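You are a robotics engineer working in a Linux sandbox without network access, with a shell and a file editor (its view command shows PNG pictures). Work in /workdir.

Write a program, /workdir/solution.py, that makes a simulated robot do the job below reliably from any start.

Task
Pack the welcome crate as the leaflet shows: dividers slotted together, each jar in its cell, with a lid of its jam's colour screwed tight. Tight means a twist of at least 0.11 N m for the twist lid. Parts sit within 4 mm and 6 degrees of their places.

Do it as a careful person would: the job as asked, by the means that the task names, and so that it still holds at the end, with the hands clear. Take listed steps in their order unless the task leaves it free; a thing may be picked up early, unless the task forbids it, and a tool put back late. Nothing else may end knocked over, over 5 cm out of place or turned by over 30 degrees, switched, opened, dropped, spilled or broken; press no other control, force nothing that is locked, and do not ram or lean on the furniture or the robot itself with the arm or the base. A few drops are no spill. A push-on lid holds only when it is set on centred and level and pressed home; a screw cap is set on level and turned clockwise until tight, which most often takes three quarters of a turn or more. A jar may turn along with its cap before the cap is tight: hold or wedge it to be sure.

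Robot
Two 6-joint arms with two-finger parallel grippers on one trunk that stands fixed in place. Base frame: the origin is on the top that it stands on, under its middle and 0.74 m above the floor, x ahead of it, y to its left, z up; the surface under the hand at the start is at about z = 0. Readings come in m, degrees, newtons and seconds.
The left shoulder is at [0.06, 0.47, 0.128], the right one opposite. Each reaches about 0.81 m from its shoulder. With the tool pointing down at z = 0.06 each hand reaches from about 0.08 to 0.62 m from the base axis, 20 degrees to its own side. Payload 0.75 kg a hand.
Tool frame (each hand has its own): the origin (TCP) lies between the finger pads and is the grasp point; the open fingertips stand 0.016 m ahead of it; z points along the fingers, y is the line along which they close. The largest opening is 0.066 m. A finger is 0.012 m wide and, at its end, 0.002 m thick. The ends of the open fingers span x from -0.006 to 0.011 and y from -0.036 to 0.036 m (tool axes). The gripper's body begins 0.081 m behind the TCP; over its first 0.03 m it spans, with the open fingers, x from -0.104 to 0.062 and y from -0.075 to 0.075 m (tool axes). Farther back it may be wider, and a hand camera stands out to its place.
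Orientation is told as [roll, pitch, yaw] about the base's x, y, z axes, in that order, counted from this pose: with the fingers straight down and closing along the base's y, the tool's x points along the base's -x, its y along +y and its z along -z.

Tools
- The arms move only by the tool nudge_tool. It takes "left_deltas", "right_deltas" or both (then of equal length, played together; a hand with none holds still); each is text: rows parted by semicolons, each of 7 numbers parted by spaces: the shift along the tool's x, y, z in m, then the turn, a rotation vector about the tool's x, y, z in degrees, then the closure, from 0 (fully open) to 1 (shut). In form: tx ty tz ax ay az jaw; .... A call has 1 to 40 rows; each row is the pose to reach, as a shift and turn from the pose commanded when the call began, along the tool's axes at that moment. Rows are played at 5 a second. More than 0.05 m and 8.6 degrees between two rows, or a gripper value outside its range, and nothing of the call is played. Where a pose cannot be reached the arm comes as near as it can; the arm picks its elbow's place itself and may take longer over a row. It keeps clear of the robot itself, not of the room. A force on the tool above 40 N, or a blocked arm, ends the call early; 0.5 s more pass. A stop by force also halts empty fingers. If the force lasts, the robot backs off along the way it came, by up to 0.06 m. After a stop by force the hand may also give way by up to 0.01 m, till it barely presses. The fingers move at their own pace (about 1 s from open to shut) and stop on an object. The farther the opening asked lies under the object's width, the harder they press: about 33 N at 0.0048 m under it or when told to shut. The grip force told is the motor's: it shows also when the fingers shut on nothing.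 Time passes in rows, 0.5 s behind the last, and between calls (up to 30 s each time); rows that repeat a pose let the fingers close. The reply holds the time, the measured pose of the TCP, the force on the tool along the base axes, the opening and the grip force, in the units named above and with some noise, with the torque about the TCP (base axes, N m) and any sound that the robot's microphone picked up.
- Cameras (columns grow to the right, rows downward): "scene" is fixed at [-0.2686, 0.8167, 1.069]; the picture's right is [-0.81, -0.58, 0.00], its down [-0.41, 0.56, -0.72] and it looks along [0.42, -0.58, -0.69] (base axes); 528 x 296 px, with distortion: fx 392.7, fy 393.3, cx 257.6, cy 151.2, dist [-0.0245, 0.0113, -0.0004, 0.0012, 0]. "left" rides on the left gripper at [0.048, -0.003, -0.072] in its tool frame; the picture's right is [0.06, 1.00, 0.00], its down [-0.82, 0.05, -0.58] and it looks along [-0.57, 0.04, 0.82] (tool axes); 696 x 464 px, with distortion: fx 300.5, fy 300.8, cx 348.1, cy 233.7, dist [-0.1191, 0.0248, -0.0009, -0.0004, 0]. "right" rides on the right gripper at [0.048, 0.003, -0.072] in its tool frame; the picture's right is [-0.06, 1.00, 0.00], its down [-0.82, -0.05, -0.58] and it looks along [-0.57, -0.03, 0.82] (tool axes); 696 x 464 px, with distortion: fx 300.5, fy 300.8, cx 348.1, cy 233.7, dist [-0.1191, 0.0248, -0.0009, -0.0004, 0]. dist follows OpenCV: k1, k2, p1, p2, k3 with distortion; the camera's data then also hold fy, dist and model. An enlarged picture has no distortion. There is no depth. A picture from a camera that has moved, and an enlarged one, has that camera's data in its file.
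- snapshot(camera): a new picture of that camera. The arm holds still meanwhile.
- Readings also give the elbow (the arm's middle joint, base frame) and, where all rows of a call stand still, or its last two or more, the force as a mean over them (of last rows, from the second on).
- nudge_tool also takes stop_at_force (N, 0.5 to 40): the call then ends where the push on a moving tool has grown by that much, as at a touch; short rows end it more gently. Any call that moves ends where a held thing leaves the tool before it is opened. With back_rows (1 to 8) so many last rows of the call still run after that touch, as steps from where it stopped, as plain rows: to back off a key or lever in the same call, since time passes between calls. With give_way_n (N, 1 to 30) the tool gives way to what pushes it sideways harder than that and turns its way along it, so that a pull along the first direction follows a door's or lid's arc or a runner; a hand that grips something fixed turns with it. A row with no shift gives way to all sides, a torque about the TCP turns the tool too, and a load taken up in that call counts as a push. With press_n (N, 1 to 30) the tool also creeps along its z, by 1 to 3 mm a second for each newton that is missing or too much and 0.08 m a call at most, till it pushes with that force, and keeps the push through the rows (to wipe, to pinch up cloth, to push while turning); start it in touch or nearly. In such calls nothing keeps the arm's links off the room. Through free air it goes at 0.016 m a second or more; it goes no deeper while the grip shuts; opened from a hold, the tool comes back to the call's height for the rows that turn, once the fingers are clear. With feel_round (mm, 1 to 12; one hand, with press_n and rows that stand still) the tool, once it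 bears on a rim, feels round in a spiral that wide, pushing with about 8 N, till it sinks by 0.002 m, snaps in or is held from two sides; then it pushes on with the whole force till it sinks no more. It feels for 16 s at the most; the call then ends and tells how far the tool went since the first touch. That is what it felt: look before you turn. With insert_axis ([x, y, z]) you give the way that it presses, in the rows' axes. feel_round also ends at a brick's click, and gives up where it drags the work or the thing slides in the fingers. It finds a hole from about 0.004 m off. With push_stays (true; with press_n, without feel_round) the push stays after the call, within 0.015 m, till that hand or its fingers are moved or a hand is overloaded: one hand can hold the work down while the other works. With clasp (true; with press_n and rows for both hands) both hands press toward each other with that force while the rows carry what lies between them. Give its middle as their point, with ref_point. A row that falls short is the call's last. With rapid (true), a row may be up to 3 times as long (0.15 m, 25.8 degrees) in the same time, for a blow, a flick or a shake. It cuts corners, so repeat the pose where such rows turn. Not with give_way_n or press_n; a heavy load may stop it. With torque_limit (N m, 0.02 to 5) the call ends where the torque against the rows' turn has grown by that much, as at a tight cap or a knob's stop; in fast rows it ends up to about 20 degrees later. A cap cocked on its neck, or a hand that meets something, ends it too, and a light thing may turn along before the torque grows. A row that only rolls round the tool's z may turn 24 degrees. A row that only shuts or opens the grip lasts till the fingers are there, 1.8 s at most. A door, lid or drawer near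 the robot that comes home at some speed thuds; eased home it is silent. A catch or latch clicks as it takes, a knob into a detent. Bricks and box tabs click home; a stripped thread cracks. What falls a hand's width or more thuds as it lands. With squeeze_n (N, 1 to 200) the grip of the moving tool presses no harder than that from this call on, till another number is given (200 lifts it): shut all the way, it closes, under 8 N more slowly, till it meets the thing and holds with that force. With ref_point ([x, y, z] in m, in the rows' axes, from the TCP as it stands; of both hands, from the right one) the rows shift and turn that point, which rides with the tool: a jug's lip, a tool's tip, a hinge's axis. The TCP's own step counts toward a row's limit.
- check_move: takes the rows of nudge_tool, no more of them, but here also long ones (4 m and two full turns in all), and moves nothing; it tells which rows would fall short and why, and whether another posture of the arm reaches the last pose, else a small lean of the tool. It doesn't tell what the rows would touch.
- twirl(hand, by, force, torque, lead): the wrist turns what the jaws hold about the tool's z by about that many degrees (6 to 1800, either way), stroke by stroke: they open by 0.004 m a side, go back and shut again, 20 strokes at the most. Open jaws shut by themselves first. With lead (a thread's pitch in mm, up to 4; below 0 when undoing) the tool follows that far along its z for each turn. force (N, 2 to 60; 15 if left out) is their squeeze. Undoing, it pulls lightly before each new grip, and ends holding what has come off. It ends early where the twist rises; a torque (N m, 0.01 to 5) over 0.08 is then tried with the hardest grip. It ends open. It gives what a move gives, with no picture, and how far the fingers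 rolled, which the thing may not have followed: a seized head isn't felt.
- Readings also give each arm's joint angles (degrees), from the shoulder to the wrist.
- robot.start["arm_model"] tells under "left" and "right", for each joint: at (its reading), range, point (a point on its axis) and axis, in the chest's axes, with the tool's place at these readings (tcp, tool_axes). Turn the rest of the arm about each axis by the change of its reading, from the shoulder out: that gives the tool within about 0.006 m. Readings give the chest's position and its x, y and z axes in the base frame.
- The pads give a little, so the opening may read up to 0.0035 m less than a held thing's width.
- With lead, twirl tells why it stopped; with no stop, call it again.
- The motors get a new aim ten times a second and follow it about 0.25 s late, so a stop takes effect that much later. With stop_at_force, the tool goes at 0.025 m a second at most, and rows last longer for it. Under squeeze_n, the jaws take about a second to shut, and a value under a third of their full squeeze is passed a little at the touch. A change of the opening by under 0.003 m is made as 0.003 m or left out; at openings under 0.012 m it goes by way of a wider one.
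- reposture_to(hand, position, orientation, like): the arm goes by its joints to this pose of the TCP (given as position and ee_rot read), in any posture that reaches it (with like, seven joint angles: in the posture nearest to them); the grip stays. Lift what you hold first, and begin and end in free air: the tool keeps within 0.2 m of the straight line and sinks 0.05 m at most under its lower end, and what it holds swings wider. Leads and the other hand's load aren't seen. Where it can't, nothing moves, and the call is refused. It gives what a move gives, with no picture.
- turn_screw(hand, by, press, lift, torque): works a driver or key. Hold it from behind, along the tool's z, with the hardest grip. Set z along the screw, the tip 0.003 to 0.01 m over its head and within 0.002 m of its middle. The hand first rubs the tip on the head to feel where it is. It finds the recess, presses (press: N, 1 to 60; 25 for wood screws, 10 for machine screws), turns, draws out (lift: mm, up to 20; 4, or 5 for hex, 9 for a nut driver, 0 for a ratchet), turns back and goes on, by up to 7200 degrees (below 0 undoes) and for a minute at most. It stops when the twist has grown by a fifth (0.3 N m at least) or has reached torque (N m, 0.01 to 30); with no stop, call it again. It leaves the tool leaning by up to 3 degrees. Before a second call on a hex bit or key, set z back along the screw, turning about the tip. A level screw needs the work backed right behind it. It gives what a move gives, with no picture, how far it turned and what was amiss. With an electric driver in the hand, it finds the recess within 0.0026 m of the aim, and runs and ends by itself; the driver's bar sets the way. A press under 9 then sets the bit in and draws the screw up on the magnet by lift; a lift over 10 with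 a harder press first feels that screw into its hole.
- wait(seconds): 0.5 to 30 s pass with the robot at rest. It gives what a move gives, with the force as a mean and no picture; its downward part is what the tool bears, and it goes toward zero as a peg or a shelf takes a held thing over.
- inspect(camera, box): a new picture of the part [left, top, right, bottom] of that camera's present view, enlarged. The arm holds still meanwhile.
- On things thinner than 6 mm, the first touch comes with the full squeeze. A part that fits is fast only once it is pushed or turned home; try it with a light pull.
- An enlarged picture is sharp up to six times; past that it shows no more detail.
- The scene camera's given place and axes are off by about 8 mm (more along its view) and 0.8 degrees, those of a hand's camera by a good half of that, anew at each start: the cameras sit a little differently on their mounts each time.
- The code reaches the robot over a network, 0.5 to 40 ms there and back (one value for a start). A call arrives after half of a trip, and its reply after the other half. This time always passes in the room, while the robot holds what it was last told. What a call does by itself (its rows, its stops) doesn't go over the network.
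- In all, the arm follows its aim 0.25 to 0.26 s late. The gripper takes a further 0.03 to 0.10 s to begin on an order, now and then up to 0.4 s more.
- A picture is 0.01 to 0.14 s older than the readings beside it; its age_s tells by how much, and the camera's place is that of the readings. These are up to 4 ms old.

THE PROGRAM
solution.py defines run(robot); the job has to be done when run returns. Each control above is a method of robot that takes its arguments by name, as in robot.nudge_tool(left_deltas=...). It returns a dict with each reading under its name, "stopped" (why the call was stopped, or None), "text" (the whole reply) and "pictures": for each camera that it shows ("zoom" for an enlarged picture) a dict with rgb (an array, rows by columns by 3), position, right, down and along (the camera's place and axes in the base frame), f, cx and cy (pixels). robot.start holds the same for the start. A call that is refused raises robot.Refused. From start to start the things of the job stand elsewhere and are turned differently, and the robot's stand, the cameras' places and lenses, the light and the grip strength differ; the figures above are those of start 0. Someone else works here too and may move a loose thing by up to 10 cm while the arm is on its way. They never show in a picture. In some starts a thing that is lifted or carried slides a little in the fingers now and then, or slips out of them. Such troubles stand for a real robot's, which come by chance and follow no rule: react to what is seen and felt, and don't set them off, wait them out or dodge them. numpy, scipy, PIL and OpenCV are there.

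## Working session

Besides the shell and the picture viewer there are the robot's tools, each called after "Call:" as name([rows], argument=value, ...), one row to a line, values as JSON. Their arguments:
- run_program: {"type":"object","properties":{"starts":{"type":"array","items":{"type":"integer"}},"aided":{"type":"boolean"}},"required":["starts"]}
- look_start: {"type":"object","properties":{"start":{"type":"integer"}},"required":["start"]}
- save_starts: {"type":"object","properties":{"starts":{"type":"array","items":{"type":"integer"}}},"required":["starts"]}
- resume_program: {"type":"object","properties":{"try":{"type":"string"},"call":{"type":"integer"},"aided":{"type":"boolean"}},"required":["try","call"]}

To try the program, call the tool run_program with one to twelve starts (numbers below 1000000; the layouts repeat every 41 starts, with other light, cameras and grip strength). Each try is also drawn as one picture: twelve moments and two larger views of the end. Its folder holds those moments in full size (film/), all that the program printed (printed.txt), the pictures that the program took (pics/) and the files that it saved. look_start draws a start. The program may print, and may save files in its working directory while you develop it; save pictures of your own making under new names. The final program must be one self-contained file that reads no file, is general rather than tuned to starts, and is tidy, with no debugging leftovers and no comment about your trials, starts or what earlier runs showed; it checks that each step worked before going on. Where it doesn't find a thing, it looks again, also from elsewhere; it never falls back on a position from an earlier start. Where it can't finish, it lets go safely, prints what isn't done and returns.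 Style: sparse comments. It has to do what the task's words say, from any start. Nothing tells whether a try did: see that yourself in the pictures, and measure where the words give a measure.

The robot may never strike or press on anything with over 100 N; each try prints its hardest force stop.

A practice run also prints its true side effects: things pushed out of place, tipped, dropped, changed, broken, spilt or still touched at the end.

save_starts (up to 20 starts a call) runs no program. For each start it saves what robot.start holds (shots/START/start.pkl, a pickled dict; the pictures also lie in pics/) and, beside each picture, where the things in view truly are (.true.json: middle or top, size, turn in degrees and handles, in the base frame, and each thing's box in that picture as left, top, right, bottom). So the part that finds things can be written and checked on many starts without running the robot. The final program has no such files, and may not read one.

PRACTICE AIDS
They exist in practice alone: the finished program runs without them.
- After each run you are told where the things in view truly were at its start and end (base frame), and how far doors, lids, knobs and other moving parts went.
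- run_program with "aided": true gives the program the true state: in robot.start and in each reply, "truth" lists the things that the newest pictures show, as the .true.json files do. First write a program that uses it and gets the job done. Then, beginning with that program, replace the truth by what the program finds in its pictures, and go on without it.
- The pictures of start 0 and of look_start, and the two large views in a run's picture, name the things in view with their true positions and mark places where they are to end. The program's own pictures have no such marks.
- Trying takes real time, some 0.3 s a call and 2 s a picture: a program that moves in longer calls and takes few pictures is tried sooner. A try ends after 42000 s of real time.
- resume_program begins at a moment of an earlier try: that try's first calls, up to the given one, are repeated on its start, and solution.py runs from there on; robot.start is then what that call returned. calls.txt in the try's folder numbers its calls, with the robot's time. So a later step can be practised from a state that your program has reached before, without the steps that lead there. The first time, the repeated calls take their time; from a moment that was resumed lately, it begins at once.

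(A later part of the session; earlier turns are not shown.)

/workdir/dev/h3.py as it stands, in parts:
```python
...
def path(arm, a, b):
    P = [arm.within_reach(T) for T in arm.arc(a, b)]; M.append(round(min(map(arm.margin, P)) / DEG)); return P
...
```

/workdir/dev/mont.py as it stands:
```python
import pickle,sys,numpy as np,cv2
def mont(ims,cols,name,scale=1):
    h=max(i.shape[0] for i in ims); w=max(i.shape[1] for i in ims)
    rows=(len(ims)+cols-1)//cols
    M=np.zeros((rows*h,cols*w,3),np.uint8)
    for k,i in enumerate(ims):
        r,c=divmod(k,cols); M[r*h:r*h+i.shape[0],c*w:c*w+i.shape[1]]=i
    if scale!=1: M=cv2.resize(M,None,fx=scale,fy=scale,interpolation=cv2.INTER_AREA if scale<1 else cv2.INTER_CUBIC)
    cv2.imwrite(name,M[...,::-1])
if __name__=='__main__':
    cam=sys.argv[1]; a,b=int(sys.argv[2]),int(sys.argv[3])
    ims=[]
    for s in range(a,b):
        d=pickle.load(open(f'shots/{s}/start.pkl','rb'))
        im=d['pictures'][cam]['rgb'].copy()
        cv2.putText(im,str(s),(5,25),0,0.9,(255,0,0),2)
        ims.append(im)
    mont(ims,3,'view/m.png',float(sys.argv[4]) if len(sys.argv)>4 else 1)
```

View /workdir/runs/061_start228/film.png

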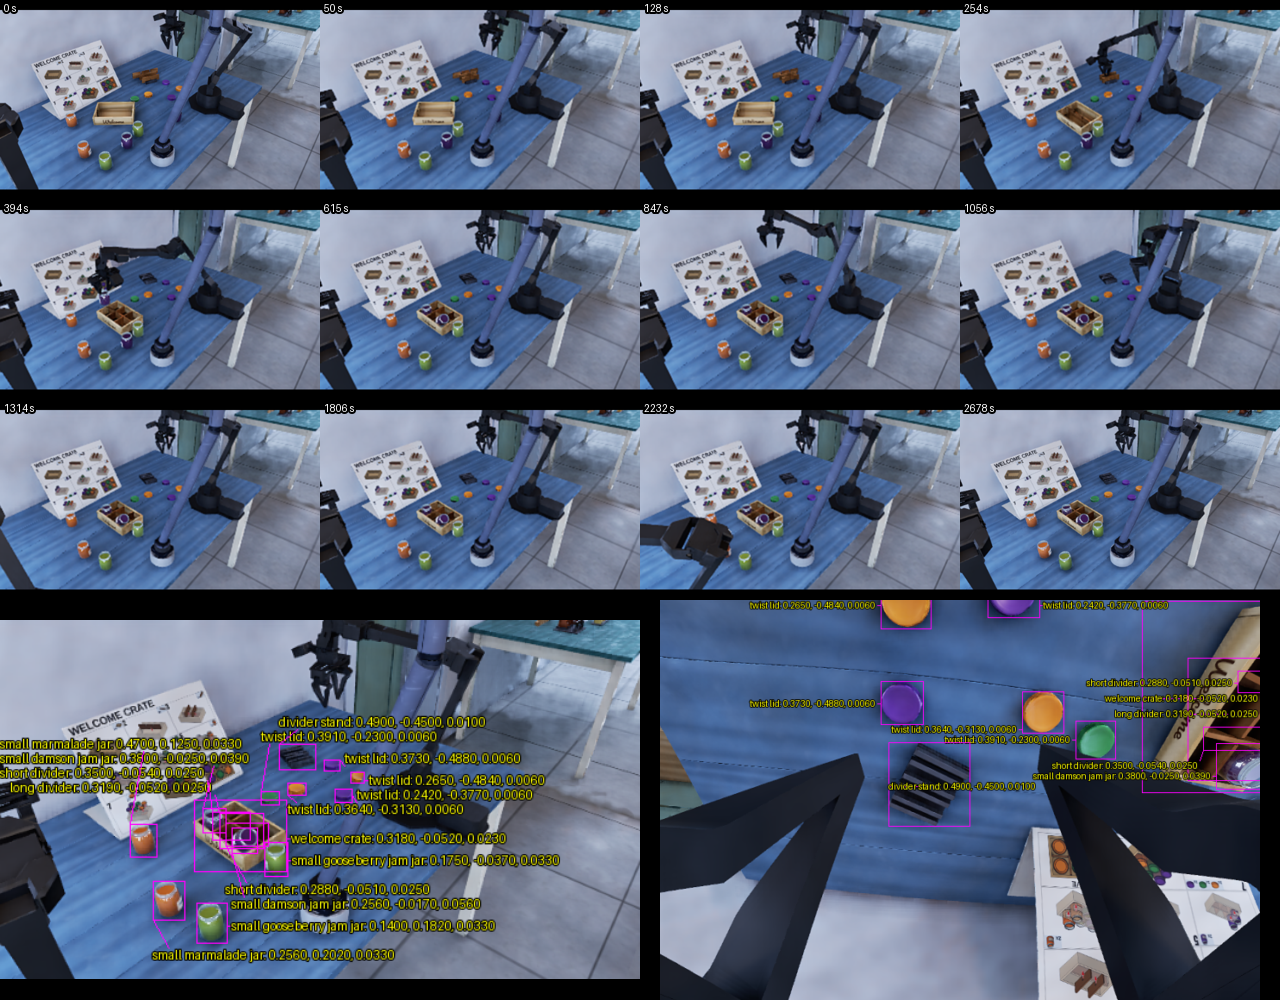

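View /workdir/runs/061_start230/film.png

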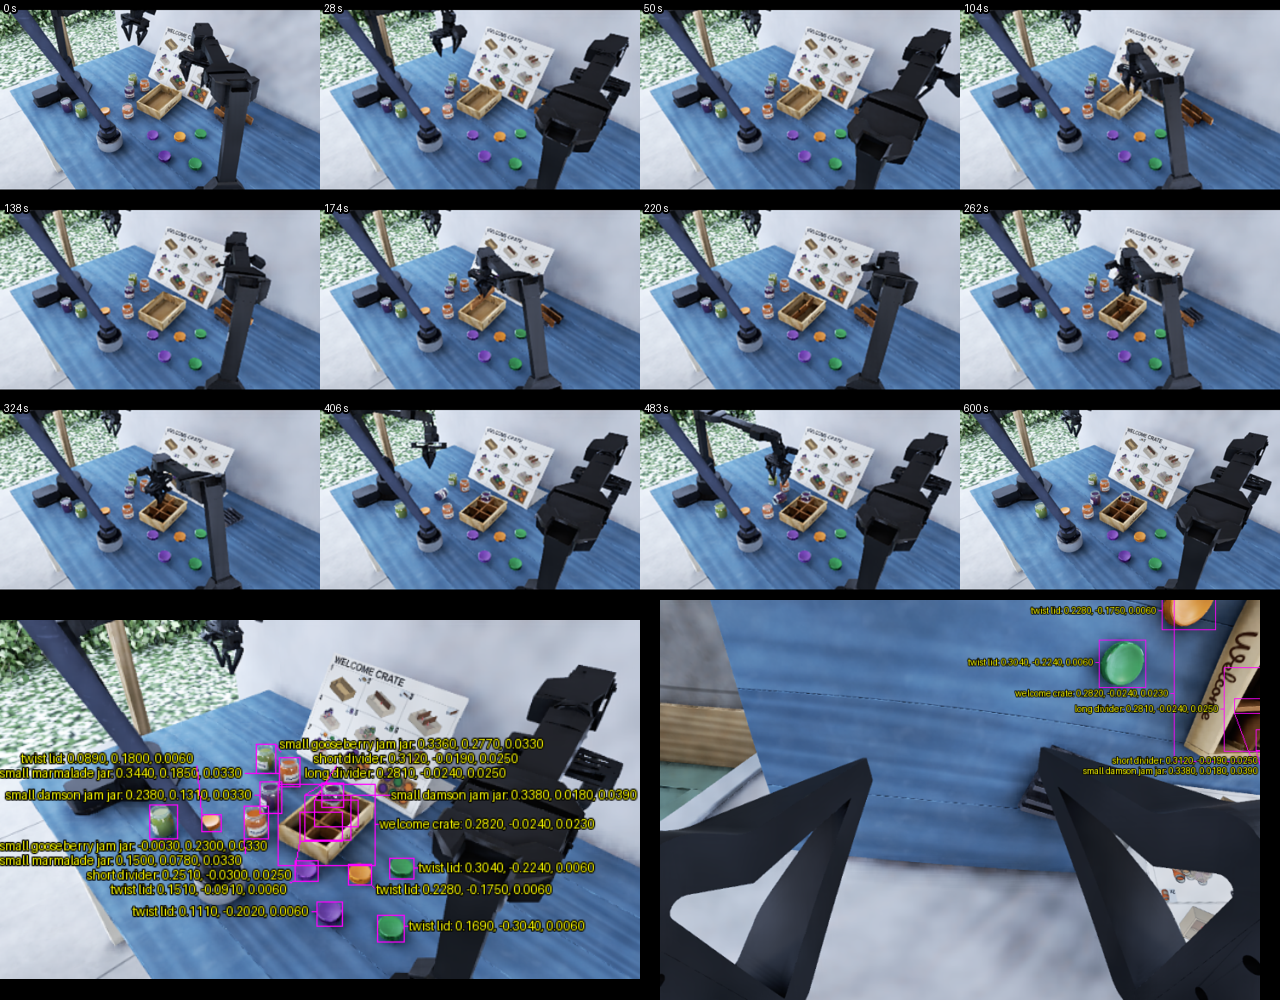

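```bash
cd /workdir; cat src/65_plan.py; cat src/55_room.py
```

```text
# ---------------------------------------------------------------- choosing grasps and places

CELLS = {jam: [(column * PITCH, side * PITCH / 2) for side in (1, -1)] for column, jam in zip((-1, 0, 1), JAMS)}
DIVIDER_PLACES = ((LONG, flat(0, 0, 0, FLOOR)), (SHORT, flat(-PITCH / 2, 0, np.pi / 2, FLOOR)),
                  (SHORT, flat(PITCH / 2, 0, np.pi / 2, FLOOR)))
PINCH = 12 * MM
YAWS = np.arange(0, 360, 15) * DEG
TURNED_OVER = pose(EZ * LID_HEIGHT, rx(np.pi))
PLACING_YAWS = {"divider": (0, np.pi), "tipped jar": YAWS[9:16]}
RELAY_COST, DRAG_COST = 9, 14


class Grasp:
    """A way to take a thing: the arm, and its hand's pose in the thing's frame."""

    def __init__(self, arm, point, yaw, lean, opening, pad=2 * MM, cant=0):
        R = rx(cant * DEG) @ hand_down(yaw, lean * DEG)
        self.arm, self.point, self.lean, self.opening = arm, point, lean, opening
        self.local = self.planned = pose(point - R @ [pad, 0, PINCH], R)
        self.cost, self.shape, self.cell, self.relay, self.knocks = abs(lean) / 5, None, None, False, 0


def in_slot(slot):
    return flat(0, slot * RACK_PITCH, 0, RACK_FLOOR)


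def bulk(shape):
    """Points that cover a thing, in its own frame."""
    if shape.period:
        return np.r_[corners(shape.low, shape.high), box_edges(shape.low, shape.high, 0.012)[0]]
    return np.r_[ring(JAR_RADIUS, 0, 16)[0], ring(JAR_RADIUS, shape.high[2], 16)[0]]


def wrist_over(point, height):
    return np.asarray(point) * [1, 1, 0] + EZ * (height + HAND)


def strain(slack):
    """The cost of working with so little of the arm's reach to spare."""
    return 1000 * (slack < 4 * MM) + 3 * np.clip(1 - slack / 0.04, 0, 1)


def stretch(arm, T):
    """The cost of fine work at T: a nearly straight arm moves in jerks and misreads forces."""
    return 26 * np.clip(1 - arm.slack(backed(T, HAND)[:3, 3]) / 0.03, 0, 1)


class Planner(Worker):
    """Chooses among the ways to take, carry and set down things."""

    def __init__(self, robot):
        super().__init__(robot)
        self.hold, self.tried = None, []

    def rate(self, arm, T, points, ignore, rise):
        """The cost of having the hand at T and rising from there; inf if it cannot."""
        margin = min(arm.margin(T), arm.margin(raised(T, rise)))
        if margin < DEG or apply(T, points)[:, 2].min() < -0.5 * MM:
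            return np.inf
        gap = self.gap([T, raised(T, 0.03), backed(T, 0.04)], points, ignore)
        if gap < 1.5 * MM:
            return np.inf
        repeats = sum(apart(T, P) < 0.02 and norm(difference(T, P)[3:]) < 40 * DEG for P in self.tried)
        return (max(12 - gap / MM, 0) + max(2 - margin / (10 * DEG), 0) + abs(arm.joints_for(T)[5]) / 2
                + 4 * repeats)

    def allowed(self, arm, poses):
        """Near the robot's own body, ask it whether the hand may go through these poses."""
        points = np.concatenate([apply(T, hand_points(OPEN)) for T in poses])
        if self.room.from_robot(points).min() > 0.05:
            return True
        self.make_way_for(arm)
        return arm.may_follow(self.route(arm, poses[0]) + poses)

    def rated(self, grasps, T, thing, rise):
        for grasp in grasps:
            grasp.cost += self.rate(grasp.arm, T @ grasp.local, hand_points(grasp.opening), [thing], rise)
        return sorted((g for g in grasps if np.isfinite(g.cost)), key=lambda g: g.cost)

    def divider_grasps(self, slot):
        """The hand is canted out of the divider's plane only as far as it takes to reach it."""
        rack = self.only("rack")
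        for cants in ((0,), (2.5, -2.5), (5, -5)):
            grasps = []
            for arm, yaw, lean, cant in product(self.free_arms(), (0, np.pi), (0, 10, -10, 20, -20), cants):
                offset = 0.048 if self.stock.holds[slot] == LONG else 0.029 if lean else 0.022
                for along in [offset, -offset] + [0] * (self.stock.holds[slot] == LONG):
                    point = np.array([along, 0, 0.019 + abs(lean) * 0.12 * MM])
                    grasps.append(Grasp(arm, point, yaw, lean, 0.026, cant=cant))
                    grasps[-1].cost += abs(along) * 80
            grasps = self.rated(grasps, rack.pose @ in_slot(slot), rack, 0.045)
            if grasps:
                break
        return grasps

    def round_grasps(self, thing):
        height, pad, leans = (0.0615, 2 * MM, 30) if thing.kind == "jar" else (0.0095, 0.5 * MM, 50)
        grasps = [Grasp(arm, EZ * height, yaw, lean, 0.062, pad)
                  for arm, yaw, lean in product(self.free_arms(), YAWS, range(-leans, leans + 1, 10))]
        return self.rated(grasps, thing.pose, thing, 0.025)

    def tipped_grasp(self, thing):
        """A grasp that leans so far toward a lying jar's mouth that it can be stood up; else a plain one."""
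        grasps = [Grasp(arm, EZ * JAR_RADIUS, yaw, side * lean, OPEN)
                  for arm, (yaw, side), lean in product(self.free_arms(), ((0, -1), (np.pi, 1)), (0, 35, 40, 45, 50))]
        for grasp in grasps:
            grasp.cost += 30 * (not grasp.lean) + 4 * (grasp.lean > 0)
        for grasp in self.rated(grasps, thing.pose, thing, 0.03):
            T, upright = thing.pose @ grasp.local, copy(grasp)
            upright.local = inverse(TippedJar.upright) @ grasp.local
            if ((not grasp.lean or self.spare_place(upright, Jar(thing.colour), self.arms, [thing])[0] is not None)
                    and self.allowed(grasp.arm, [backed(T, 0.06), T])):
                return grasp
        raise Trouble("no hand can get at the tipped jar")

    def packed_grasp(self, seat, way):
        """A grasp of the lid at seat in the crate, closing about along the way that it has to go."""
        grasps = []
        for arm, yaw, lean in product(self.free_arms(), YAWS, (0, 10, -10)):
            grasps.append(Grasp(arm, EZ * 0.0095, yaw, lean, 0.055, 0.5 * MM))
            grasps[-1].cost += 4 * (unit(way) @ rz(yaw)[:2, 0]) ** 2
            grasps[-1].cost += stretch(arm, raised(self.crate.pose @ seat @ grasps[-1].local, 0.025))
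        for grasp in self.rated(grasps, self.crate.pose @ seat, self.crate, 0.025)[:10]:
            T = self.crate.pose @ seat @ grasp.local
            if self.allowed(grasp.arm, [backed(T, 0.035), T]):
                return grasp
        raise Trouble("no hand can get at the jar")

    def plan_handover(self):
        """Where to hold a lid out on edge, and the other hand's grasp of it from the opposite side."""
        giver, arm, options = self.hold, self.free_arms()[0], []
        across = np.pi / 2 - yaw_and_swing(giver.planned[:3, :3])[0]
        takers = [Grasp(arm, EZ * 0.0085, across + yaw, 0, OPEN, 0.5 * MM) for yaw in (0, np.pi)]
        for x, z, slope, roll, taker in product((.25, .32, .39), (.25, .3, .35), (70, 90, 110), YAWS[::2], takers):
            T = pose((x, 0, z), rx(giver.arm.side * slope * DEG) @ rz(roll))
            offer, take = T @ giver.local, T @ TURNED_OVER @ taker.local
            margin = min(giver.arm.margin(offer), giver.arm.margin(backed(offer, 0.04)),
                         arm.margin(take), arm.margin(backed(take, 0.08)))
            if margin > 2 * DEG and self.gap([offer, take], hand_points(OPEN)) > 0.05:
                options.append((min(margin, 20 * DEG) - z, offer, taker))
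        if not options:
            raise Trouble("the hands cannot meet")
        return max(options, key=lambda option: option[0])[1:]

    def placements(self, grasp, shape, T, ignore, rise):
        """The poses for a held thing at T that its symmetry allows, best first."""
        opening = RELEASE["divider" if shape.kind == "divider" else "jar"]
        points = np.r_[hand_points(opening), apply(inverse(grasp.local), bulk(shape))]
        poses = [T @ flat(0, 0, yaw) for yaw in PLACING_YAWS.get(shape.kind, YAWS)]
        costs = [self.rate(grasp.arm, raised(P @ grasp.local, 3 * MM), points, ignore, rise)
                 + stretch(grasp.arm, raised(P @ grasp.local, rise)) for P in poses]
        return [poses[k] for k in np.argsort(costs) if np.isfinite(costs[k])]

    def placement(self, grasp, shape, T, ignore, rise):
        for P in self.placements(grasp, shape, T, ignore, rise)[:6]:
            if self.allowed(grasp.arm, [raised(P @ grasp.local, rise), P @ grasp.local]):
                return P
        raise Trouble(f"the {grasp.arm.name} arm cannot get the {shape.kind} to its place")

    def free_rolls(self, arm, point):
        """The widest range of the wrist's roll that is clear with the hand upright at point."""
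        rolls = np.arange(-156, 157, 12) * DEG
        points = hand_points(0.054)
        free = [np.isfinite(self.rate(arm, T, points, self.world.of("crate"), 0.018))
                and self.room.from_robot(apply(T, points)).min() > 0.012
                for T in (rolled_to(arm, point, roll) for roll in rolls)]
        edges = np.flatnonzero(np.diff(np.r_[0, free, 0])).reshape(-1, 2)
        first, last = max(edges, key=lambda edge: edge[1] - edge[0], default=(0, 1))
        return rolls[first], rolls[last - 1]

    def over_lid(self, cell):
        return pose(apply(self.crate.pose, (*cell, 0.105)), DOWN)

    def delivery_cost(self, grasp, shape, cell):
        """The cost of bringing a jar or lid taken this way to its cell; inf if that needs a new grip."""
        T = self.crate.pose @ flat(*cell, 0, FLOOR)
        if shape.kind == "jar" and abs(grasp.lean) <= 30:
            for P in self.placements(grasp, shape, T, [self.crate], 0.05)[:1]:
                return stretch(grasp.arm, raised(P @ grasp.local, 0.05))
        elif not grasp.lean and np.diff(self.free_rolls(grasp.arm, T[:3, 3] + EZ * 0.083))[0] > 60 * DEG:
            costs = {arm: stretch(arm, self.over_lid(cell)) for arm in self.arms}
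            return costs[grasp.arm] - min(costs.values())
        return np.inf

    def spare_place(self, grasp, shape, takers, ignore=(), crate_way=()):
        """A roomy spot of bare table for a held thing, from which one of the takers can have it."""
        spots = GRID[::2, ::2][cv2.blur(self.room.bare, (15, 15))[::2, ::2] > 0.7]
        spots = spots[spots[:, 0] > 0.08]
        room = np.min([self.room.gaps(spots + EZ * 0.01, ignore)]
                      + [from_block(spots, T, CRATE_HALF + 0.01, 1) for T in crate_way], 0)
        body = np.minimum(self.room.from_robot(spots + EZ * 0.1), self.room.from_leaflet(spots + EZ * 0.1))
        spare = np.max([arm.slack(wrist_over(spots, shape.high[2] + 0.04)) for arm in takers], 0)
        own = grasp.arm.slack(wrist_over(spots, shape.high[2] + 0.04)) + abs(grasp.lean) * 3 * MM
        cost = (strain(spare) + strain(own) + np.maximum(0.075 - room, 0) * 200 + np.maximum(0.12 - body, 0) * 100
                + norm(spots - self.crate.place) * 5 + 1000 * (room < 0.042))
        for k in np.argsort(cost)[:40:4]:
            if cost[k] < 1000 and self.placements(grasp, shape, flat(*spots[k, :2]), ignore, 0.025):
                return flat(*spots[k, :2]), cost[k]
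        return None, np.inf

    def takers(self, cell):
        """The arms that can work in this cell, the one more at ease first."""
        costs = {arm: stretch(arm, self.over_lid(cell)) for arm in self.arms}
        return [arm for arm in sorted(costs, key=costs.get) if costs[arm] < min(costs.values()) + RELAY_COST]

    def plan_round(self, thing, cell=None):
        """The best grasp of a jar or lid, which may have to be handed on over the table."""
        ways, grasps = {}, self.round_grasps(thing)
        for grasp in grasps if cell else ():
            key = grasp.arm, grasp.lean
            if key not in ways:
                direct = self.delivery_cost(grasp, thing.shape, cell)
                ways[key] = direct, np.inf if direct < RELAY_COST else (
                    RELAY_COST + self.spare_place(grasp, thing.shape, self.takers(cell), [thing])[1])
            grasp.cost += min(ways[key])
            grasp.cell, grasp.relay = cell, ways[key][1] < ways[key][0]
        for grasp in sorted(grasps, key=lambda grasp: grasp.cost)[:30]:
            T = thing.pose @ grasp.local
            if np.isfinite(grasp.cost) and self.allowed(grasp.arm, [backed(T, 0.06), T]):
                return grasp
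        raise Trouble(f"no hand can get at the {thing.colour} {thing.kind}")

    def pairing_costs(self, crates, kind, jam):
        """For each way to share out these things to their cells, its cost at each pose of the crate."""
        cells = [cell for cell in CELLS[jam] if cell not in getattr(self.contents, kind + "s")]
        things = (self.world.of(kind, jam) + [None] * 2)[:max(len(cells), len(self.world.of(kind, jam)))]
        lean = 0.05 * (kind == "jar")

        def cost(thing, cell):
            wrists = wrist_over(crates[:, :3] @ (*cell, 0, 1), 0.11 + lean / 2)
            return np.min([strain(arm.slack(wrists) + lean) + RELAY_COST * (
                thing is not None and arm.slack(wrist_over(thing.place, 0.05 + lean)) + lean < 0)
                for arm in self.arms], 0)

        return {pairs: sum((cost(*pair) for pair in pairs), np.zeros(len(crates)))
                for pairs in (tuple(zip(order, cells)) for order in permutations(things))}

    def staging_costs(self, crates):
        """What the rest of the job would cost with the crate at each of these poses."""
        total = 4 * np.clip(np.sin(np.arctan2(crates[:, 1, 0], crates[:, 0, 0])) * 4, 0, 1)
        for kind, jam in product(("jar", "lid"), JAMS):
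            total = total + np.min(list(self.pairing_costs(crates, kind, jam).values()), 0)
        for cell in (cell for cells in CELLS.values() for cell in cells if cell not in self.contents.lids):
            from_pole = norm((crates[:, :2] @ (*cell, 0, 1)))
            total = total + 1000 * (from_pole < 0.14) + np.clip(0.19 - from_pole, 0, 1) * 400
        choices = [[self.hold]] if self.hold and self.hold.shape.kind == "divider" else []
        choices += [self.divider_grasps(slot) for slot in sorted(self.stock.holds, reverse=True)]
        for grasps, (_, place) in zip(choices, DIVIDER_PLACES[len(self.contents.dividers):]):
            wrists = [(g, backed(raised(place @ flat(0, 0, yaw) @ g.local, 0.075), HAND)[:, 3])
                      for g in grasps for yaw in (0, np.pi)]
            if wrists:
                total = total + np.min([g.cost + strain(g.arm.slack(crates[:, :3] @ w)) for g, w in wrists], 0)
        return total

    def wall_grasps(self):
        walls = [((x, np.sign(y) * (CRATE_HALF[1] - WALL / 2)), 0, (x, y)) for x, y in sum(CELLS.values(), [])]
        walls += [((np.sign(x) * (CRATE_HALF[0] - WALL / 2), y), np.pi / 2, (x, y)) for _, _, (x, y) in walls if x]
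        grasps = [Grasp(arm, np.r_[point, 0.028], yaw + flip, lean, 0.03)
                  for arm, (point, yaw, cell), flip, lean in product(self.free_arms(), walls, (0, np.pi), (0, 15, -15))
                  if cell not in self.contents.jars]
        for grasp in grasps:
            grasp.cost += norm(grasp.local[:2, 3]) * 40
        return self.rated(grasps, self.crate.pose, self.crate, 0.03)

    def plan_drag(self):
        """A grasp, a better place to slide the crate to and the things in its way; None to leave it."""
        crate, loose = self.crate, self.world.of("jar") + self.world.of("lid")
        shifts = np.array(list(product(*[np.arange(-0.2, 0.201, 0.01)] * 2, np.arange(-90, 91, 15) * DEG)))
        crates = np.array([flat(*crate.place[:2] + shift[:2], yaw_of(crate.pose) + shift[2]) for shift in shifts])
        blocking = np.zeros((len(loose), len(shifts)), bool)
        for (k, thing), share in product(enumerate(loose), np.linspace(1 / 8, 1, 8)):
            x, y = (thing.place[:2] - crate.place[:2] - share * shifts[:, :2]).T
            yaw = yaw_of(crate.pose) + share * shifts[:, 2]
            local = np.c_[x * np.cos(yaw) + y * np.sin(yaw), y * np.cos(yaw) - x * np.sin(yaw)]
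            blocking[k] |= outside(np.abs(local) - CRATE_HALF) < JAR_RADIUS + 0.006 + 0.012 * share
        costs = self.staging_costs(np.r_[crates, [crate.pose]])
        costs = (costs[:-1] - costs[-1] + DRAG_COST + 40 * norm(shifts[:, :2]) + 3 * np.abs(shifts[:, 2])
                 + DRAG_COST * blocking.sum(0))
        outline = bulk(crate.shape)
        needed = min(0.02, self.gap([crate.pose], outline, [crate] + loose) - 3 * MM)
        grasps = self.wall_grasps()
        for k in np.argsort(costs)[:np.sum(costs < 0)]:
            if self.gap([crates[k]], outline, [crate] + loose) < needed:
                continue
            way = line(crate.pose, crates[k], 0.008)
            if self.gap(way, outline, [crate] + loose) < needed / 2:
                continue
            blockers = [thing for thing, blocks in zip(loose, blocking[:, k]) if blocks]
            for grasp in grasps:
                hands = [T @ grasp.local for T in way]
                if (all(grasp.arm.margin(T) > 2 * DEG for T in [raised(hands[-1], 0.03)] + hands)
                        and self.gap(hands, hand_points(grasp.opening), [crate] + blockers) > 0.01
                        and self.allowed(grasp.arm, [crate.pose @ grasp.local] + hands)):
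                    return grasp, crates[k], blockers
        return None


def rolled_to(arm, point, roll):
    """The upright hand at point, with about this roll of the wrist."""
    return pose(point, hand_down(arm.heading(point) - roll))


# ---------------------------------------------------------------- free space

CELL = 5 * MM
GRID = np.stack([*np.mgrid[-0.2:0.95:CELL, -0.8:0.8:CELL], np.zeros((230, 320))], -1)
LEAFLET_HALF, LEAFLET_HEIGHT, LEAFLET_SLOPE = np.array([0.097, 0.21]), 0.265, 26 * DEG
WELL_SEEN = 0.48, 50 * DEG
POLE_RADIUS, PLATE_RADIUS, BASE_RADIUS = 0.05, 0.1, 0.06


def hand_points(opening):
    """Points that cover the fingers, the camera and the body, in the tool frame."""
    sections = finger_sections(opening)
    sections = np.concatenate([sections, (sections[:, 1:] + sections[:, :-1]) / 2], 1)
    middles = (sections[:, :, :2] + sections[:, :, 2:]) / 2
    blocks = (((26, -24, -95), (70, 24, -58)), ((-104, -32, -135), (62, 32, -83)),
              ((-30, -75, -125), (30, 75, -81)), ((-45, -45, -230), (45, 45, -135)))
    return np.concatenate([sections.reshape(-1, 3), middles.reshape(-1, 3)] + [
        np.r_[corners(low, high), box_edges(low, high, 25)[0]] * MM for low, high in blocks])


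def outside(excess):
    """Signed distance from how far a point lies beyond each pair of faces."""
    return norm(np.maximum(excess, 0)) + np.minimum(excess.max(-1), 0)


def from_cylinder(points, centre, radius, height):
    return outside(np.stack([norm(points[..., :2] - centre[:2]) - radius, points[..., 2] - height], -1))


def from_block(points, T, half, height):
    return outside(np.abs(apply(inverse(T), points)) - np.r_[half, height])


def from_thing(points, thing):
    if thing.kind == "crate":
        gaps = [from_cylinder(points, apply(thing.pose, (*cell, 0)), JAR_RADIUS, FLOOR + JAR_HEIGHT + 4 * MM)
                for cell in thing.shape.jars]
        return np.min(gaps + [from_block(points, thing.pose, CRATE_HALF, CRATE_HEIGHT)], 0)
    if thing.kind == "rack":
        gaps = [from_block(points, thing.pose @ flat(0, slot * RACK_PITCH), (length / 2, THICK / 2), CRATE_HEIGHT)
                for slot, length in thing.shape.holds.items()]
        return np.min(gaps + [from_block(points, thing.pose, (0.042, 0.057), RACK_TOP)], 0)
    if thing.shape.period:
        return from_block(points, thing.pose, thing.shape.high[:2], thing.shape.high[2])
    if thing.kind == "jar":
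        return np.minimum(from_cylinder(points, thing.place, JAR_RADIUS, 0.052),
                          from_cylinder(points, thing.place, LID_RADIUS, JAR_HEIGHT + 3 * MM))
    return from_cylinder(points, thing.place, LID_RADIUS, LID_HEIGHT)


def quarter_seen_from(view, spots):
    return (view.eye[0] > spots[..., 0]) + 2 * (view.eye[1] > spots[..., 1])


class Room:
    """Where the table is bare, and how near points come to what stands on it."""

    def __init__(self, world):
        self.world, self.leaflet = world, None
        self.bare, self.coloured = np.zeros((2, *GRID.shape[:2]), np.float32)
        self.unseen = np.ones((*GRID.shape[:2], 4))

    def take_in(self, view):
        """Jam may glare from one side, so a look counts most for the quarter that it came from."""
        pixels, above = view.pixels(GRID), view.pixels(GRID + EZ * 0.015)
        shown = (view.at(view.clear, pixels) > 0) & in_range(view, GRID, 0.75, 68 * DEG)
        self.bare = np.maximum(self.bare, view.likeness("table", pixels) * shown)
        for look in (kind(jam).look for kind in (Jar, Lid) for jam in JAMS):
            self.coloured = np.maximum(self.coloured, view.likeness(look, above) * shown)
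        shown &= in_range(view, GRID, *WELL_SEEN)
        self.unseen[shown] *= 0.6 - 0.4 * np.eye(4)[quarter_seen_from(view, GRID[shown])]

    def forget(self, place, radius, urgency):
        near = norm(GRID[..., :2] - place[:2]) < radius
        self.bare[near], self.coloured[near], self.unseen[near] = 0, 0, urgency

    def vacate(self, place, radius=0.04):
        self.bare[norm(GRID[..., :2] - place[:2]) < radius] = 1

    def worth_a_look(self):
        """For each spot in reach and each quarter, how much reason there is to search it from there."""
        stretch = np.min([norm(GRID - arm.shoulder * [1, 1, 0]) for arm in self.world.arms], 0)
        free = (stretch < 0.77) & (GRID[..., 0] > 0) & (self.gaps(GRID + EZ * 5 * MM) > 0.012)
        promise = cv2.blur(1 - self.bare, (5, 5)) ** 2 * (0.03 + cv2.blur(self.coloured, (5, 5)))
        return self.unseen * (free * promise)[..., None]

    def find_leaflet(self):
        """The leaflet stands ahead and faces the robot; its foot is a wide notch in the bare table."""
        ahead = (GRID[..., 0] > 0.35) & (np.abs(GRID[..., 1]) < 0.5)
        x, y = np.mgrid[-52:53, -52:53] * CELL
        best = 0.0
        for yaw in np.arange(-30, 31, 1.5) * DEG:
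            local = np.stack([x, y], -1) @ rz(yaw)[:2, :2]
            depth = (np.abs(local) - LEAFLET_HALF).max(-1)
            front = (local[..., 0] < 0.02) * 1.0
            inner, outer = (front * (depth * side > 0) * (depth * side < 0.02) for side in (-1, 1))
            score = ahead * (cv2.filter2D(1 - self.bare, -1, inner / inner.sum(), borderType=cv2.BORDER_CONSTANT)
                             * cv2.filter2D(self.bare, -1, outer / outer.sum(), borderType=cv2.BORDER_CONSTANT))
            if score.max() > best:
                best, T = score.max(), flat(*GRID.reshape(-1, 3)[score.argmax(), :2], yaw)
        self.leaflet_score = best  #D
        self.leaflet = T if best > 0.55 else None

    def from_robot(self, points):
        gaps = [from_cylinder(points, np.zeros(2), POLE_RADIUS, 1.0)]
        for arm in self.world.arms:
            gaps += [from_cylinder(points, arm.shoulder, PLATE_RADIUS, 0.02),
                     from_cylinder(points, arm.shoulder, BASE_RADIUS, 0.17)]
        return np.min(gaps, 0)

    def from_leaflet(self, points):
        if self.leaflet is None:
            return 0.54 + points[..., 2] / 2 - points[..., 0]
        x, y, z = np.moveaxis(apply(inverse(self.leaflet), points), -1, 0)
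        face = z * np.sin(LEAFLET_SLOPE) - (x + LEAFLET_HALF[0]) * np.cos(LEAFLET_SLOPE)
        wedge = outside(np.stack([face, np.abs(y) - LEAFLET_HALF[1], z - LEAFLET_HEIGHT], -1))
        return np.minimum(wedge, LEAFLET_HALF[0] + 0.03 - x) - 8 * MM

    def gaps(self, points, ignore=()):
        """Each point's distance from everything but the table, true up to a hand's breadth."""
        low, high = (pick(points.reshape(-1, 3), 0)[:2] for pick in (np.min, np.max))
        near = [t for t in self.world.things if t not in ignore
                and norm(np.clip(t.place[:2], low, high) - t.place[:2]) < t.shape.size + 0.08]
        return np.min([self.from_robot(points), self.from_leaflet(points)]
                      + [from_thing(points, t) for t in near], 0)
```

```bash
cd /workdir && cat > dev/z3.py <<'E'
import cv2,glob,numpy as np,os,sys
from mont import mont
run,a,b,cols,sc=sys.argv[1],int(sys.argv[2]),int(sys.argv[3]),int(sys.argv[4]),float(sys.argv[5])
fs=sorted((f for f in glob.glob(f'/workdir/runs/{run}/pics/*.png') if not os.path.basename(f).startswith('000_')),key=lambda f:int(os.path.basename(f).split('_')[0]))
calls=[l.split() for l in open(f'/workdir/runs/{run}/calls.txt') if 'snapshot' in l]
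ims=[]
for f,c in zip(fs,calls[-len(fs):]):
    if a<=int(c[0])<=b:
        im=cv2.imread(f)[...,::-1].copy(); cv2.putText(im,f'{c[0]} {c[1]}s '+os.path.basename(f)[:-4],(5,35),0,1.2,(255,255,0),2); ims.append(im)
mont(ims,cols,'/workdir/view/'+(sys.argv[6] if len(sys.argv)>6 else 'm')+'.png',sc); print(len(ims))
E
cd dev; python z3.py 061_start230 285 420 5 0.4 m230; awk '$2>380 && $2<600' ../runs/061_start228/calls.txt | grep snapshot | tr '\n' ';'; python z3.py 061_start228 300 470 6 0.36 m228
```

```text
14
273 382.2 s snapshot;284 396.2 s snapshot;295 404.6 s snapshot;302 415.2 s snapshot;306 421.4 s snapshot;310 424.6 s snapshot;327 443.3 s snapshot;331 449.4 s snapshot;335 452.3 s snapshot;349 469.2 s snapshot;354 481.7 s snapshot;359 495.4 s snapshot;364 511.6 s snapshot;369 527.3 s snapshot;372 533.7 s snapshot;375 539.0 s snapshot;380 552.2 s snapshot;385 568.5 s snapshot;388 576.7 s snapshot;391 584.6 s snapshot;394 591.9 s snapshot;35
```

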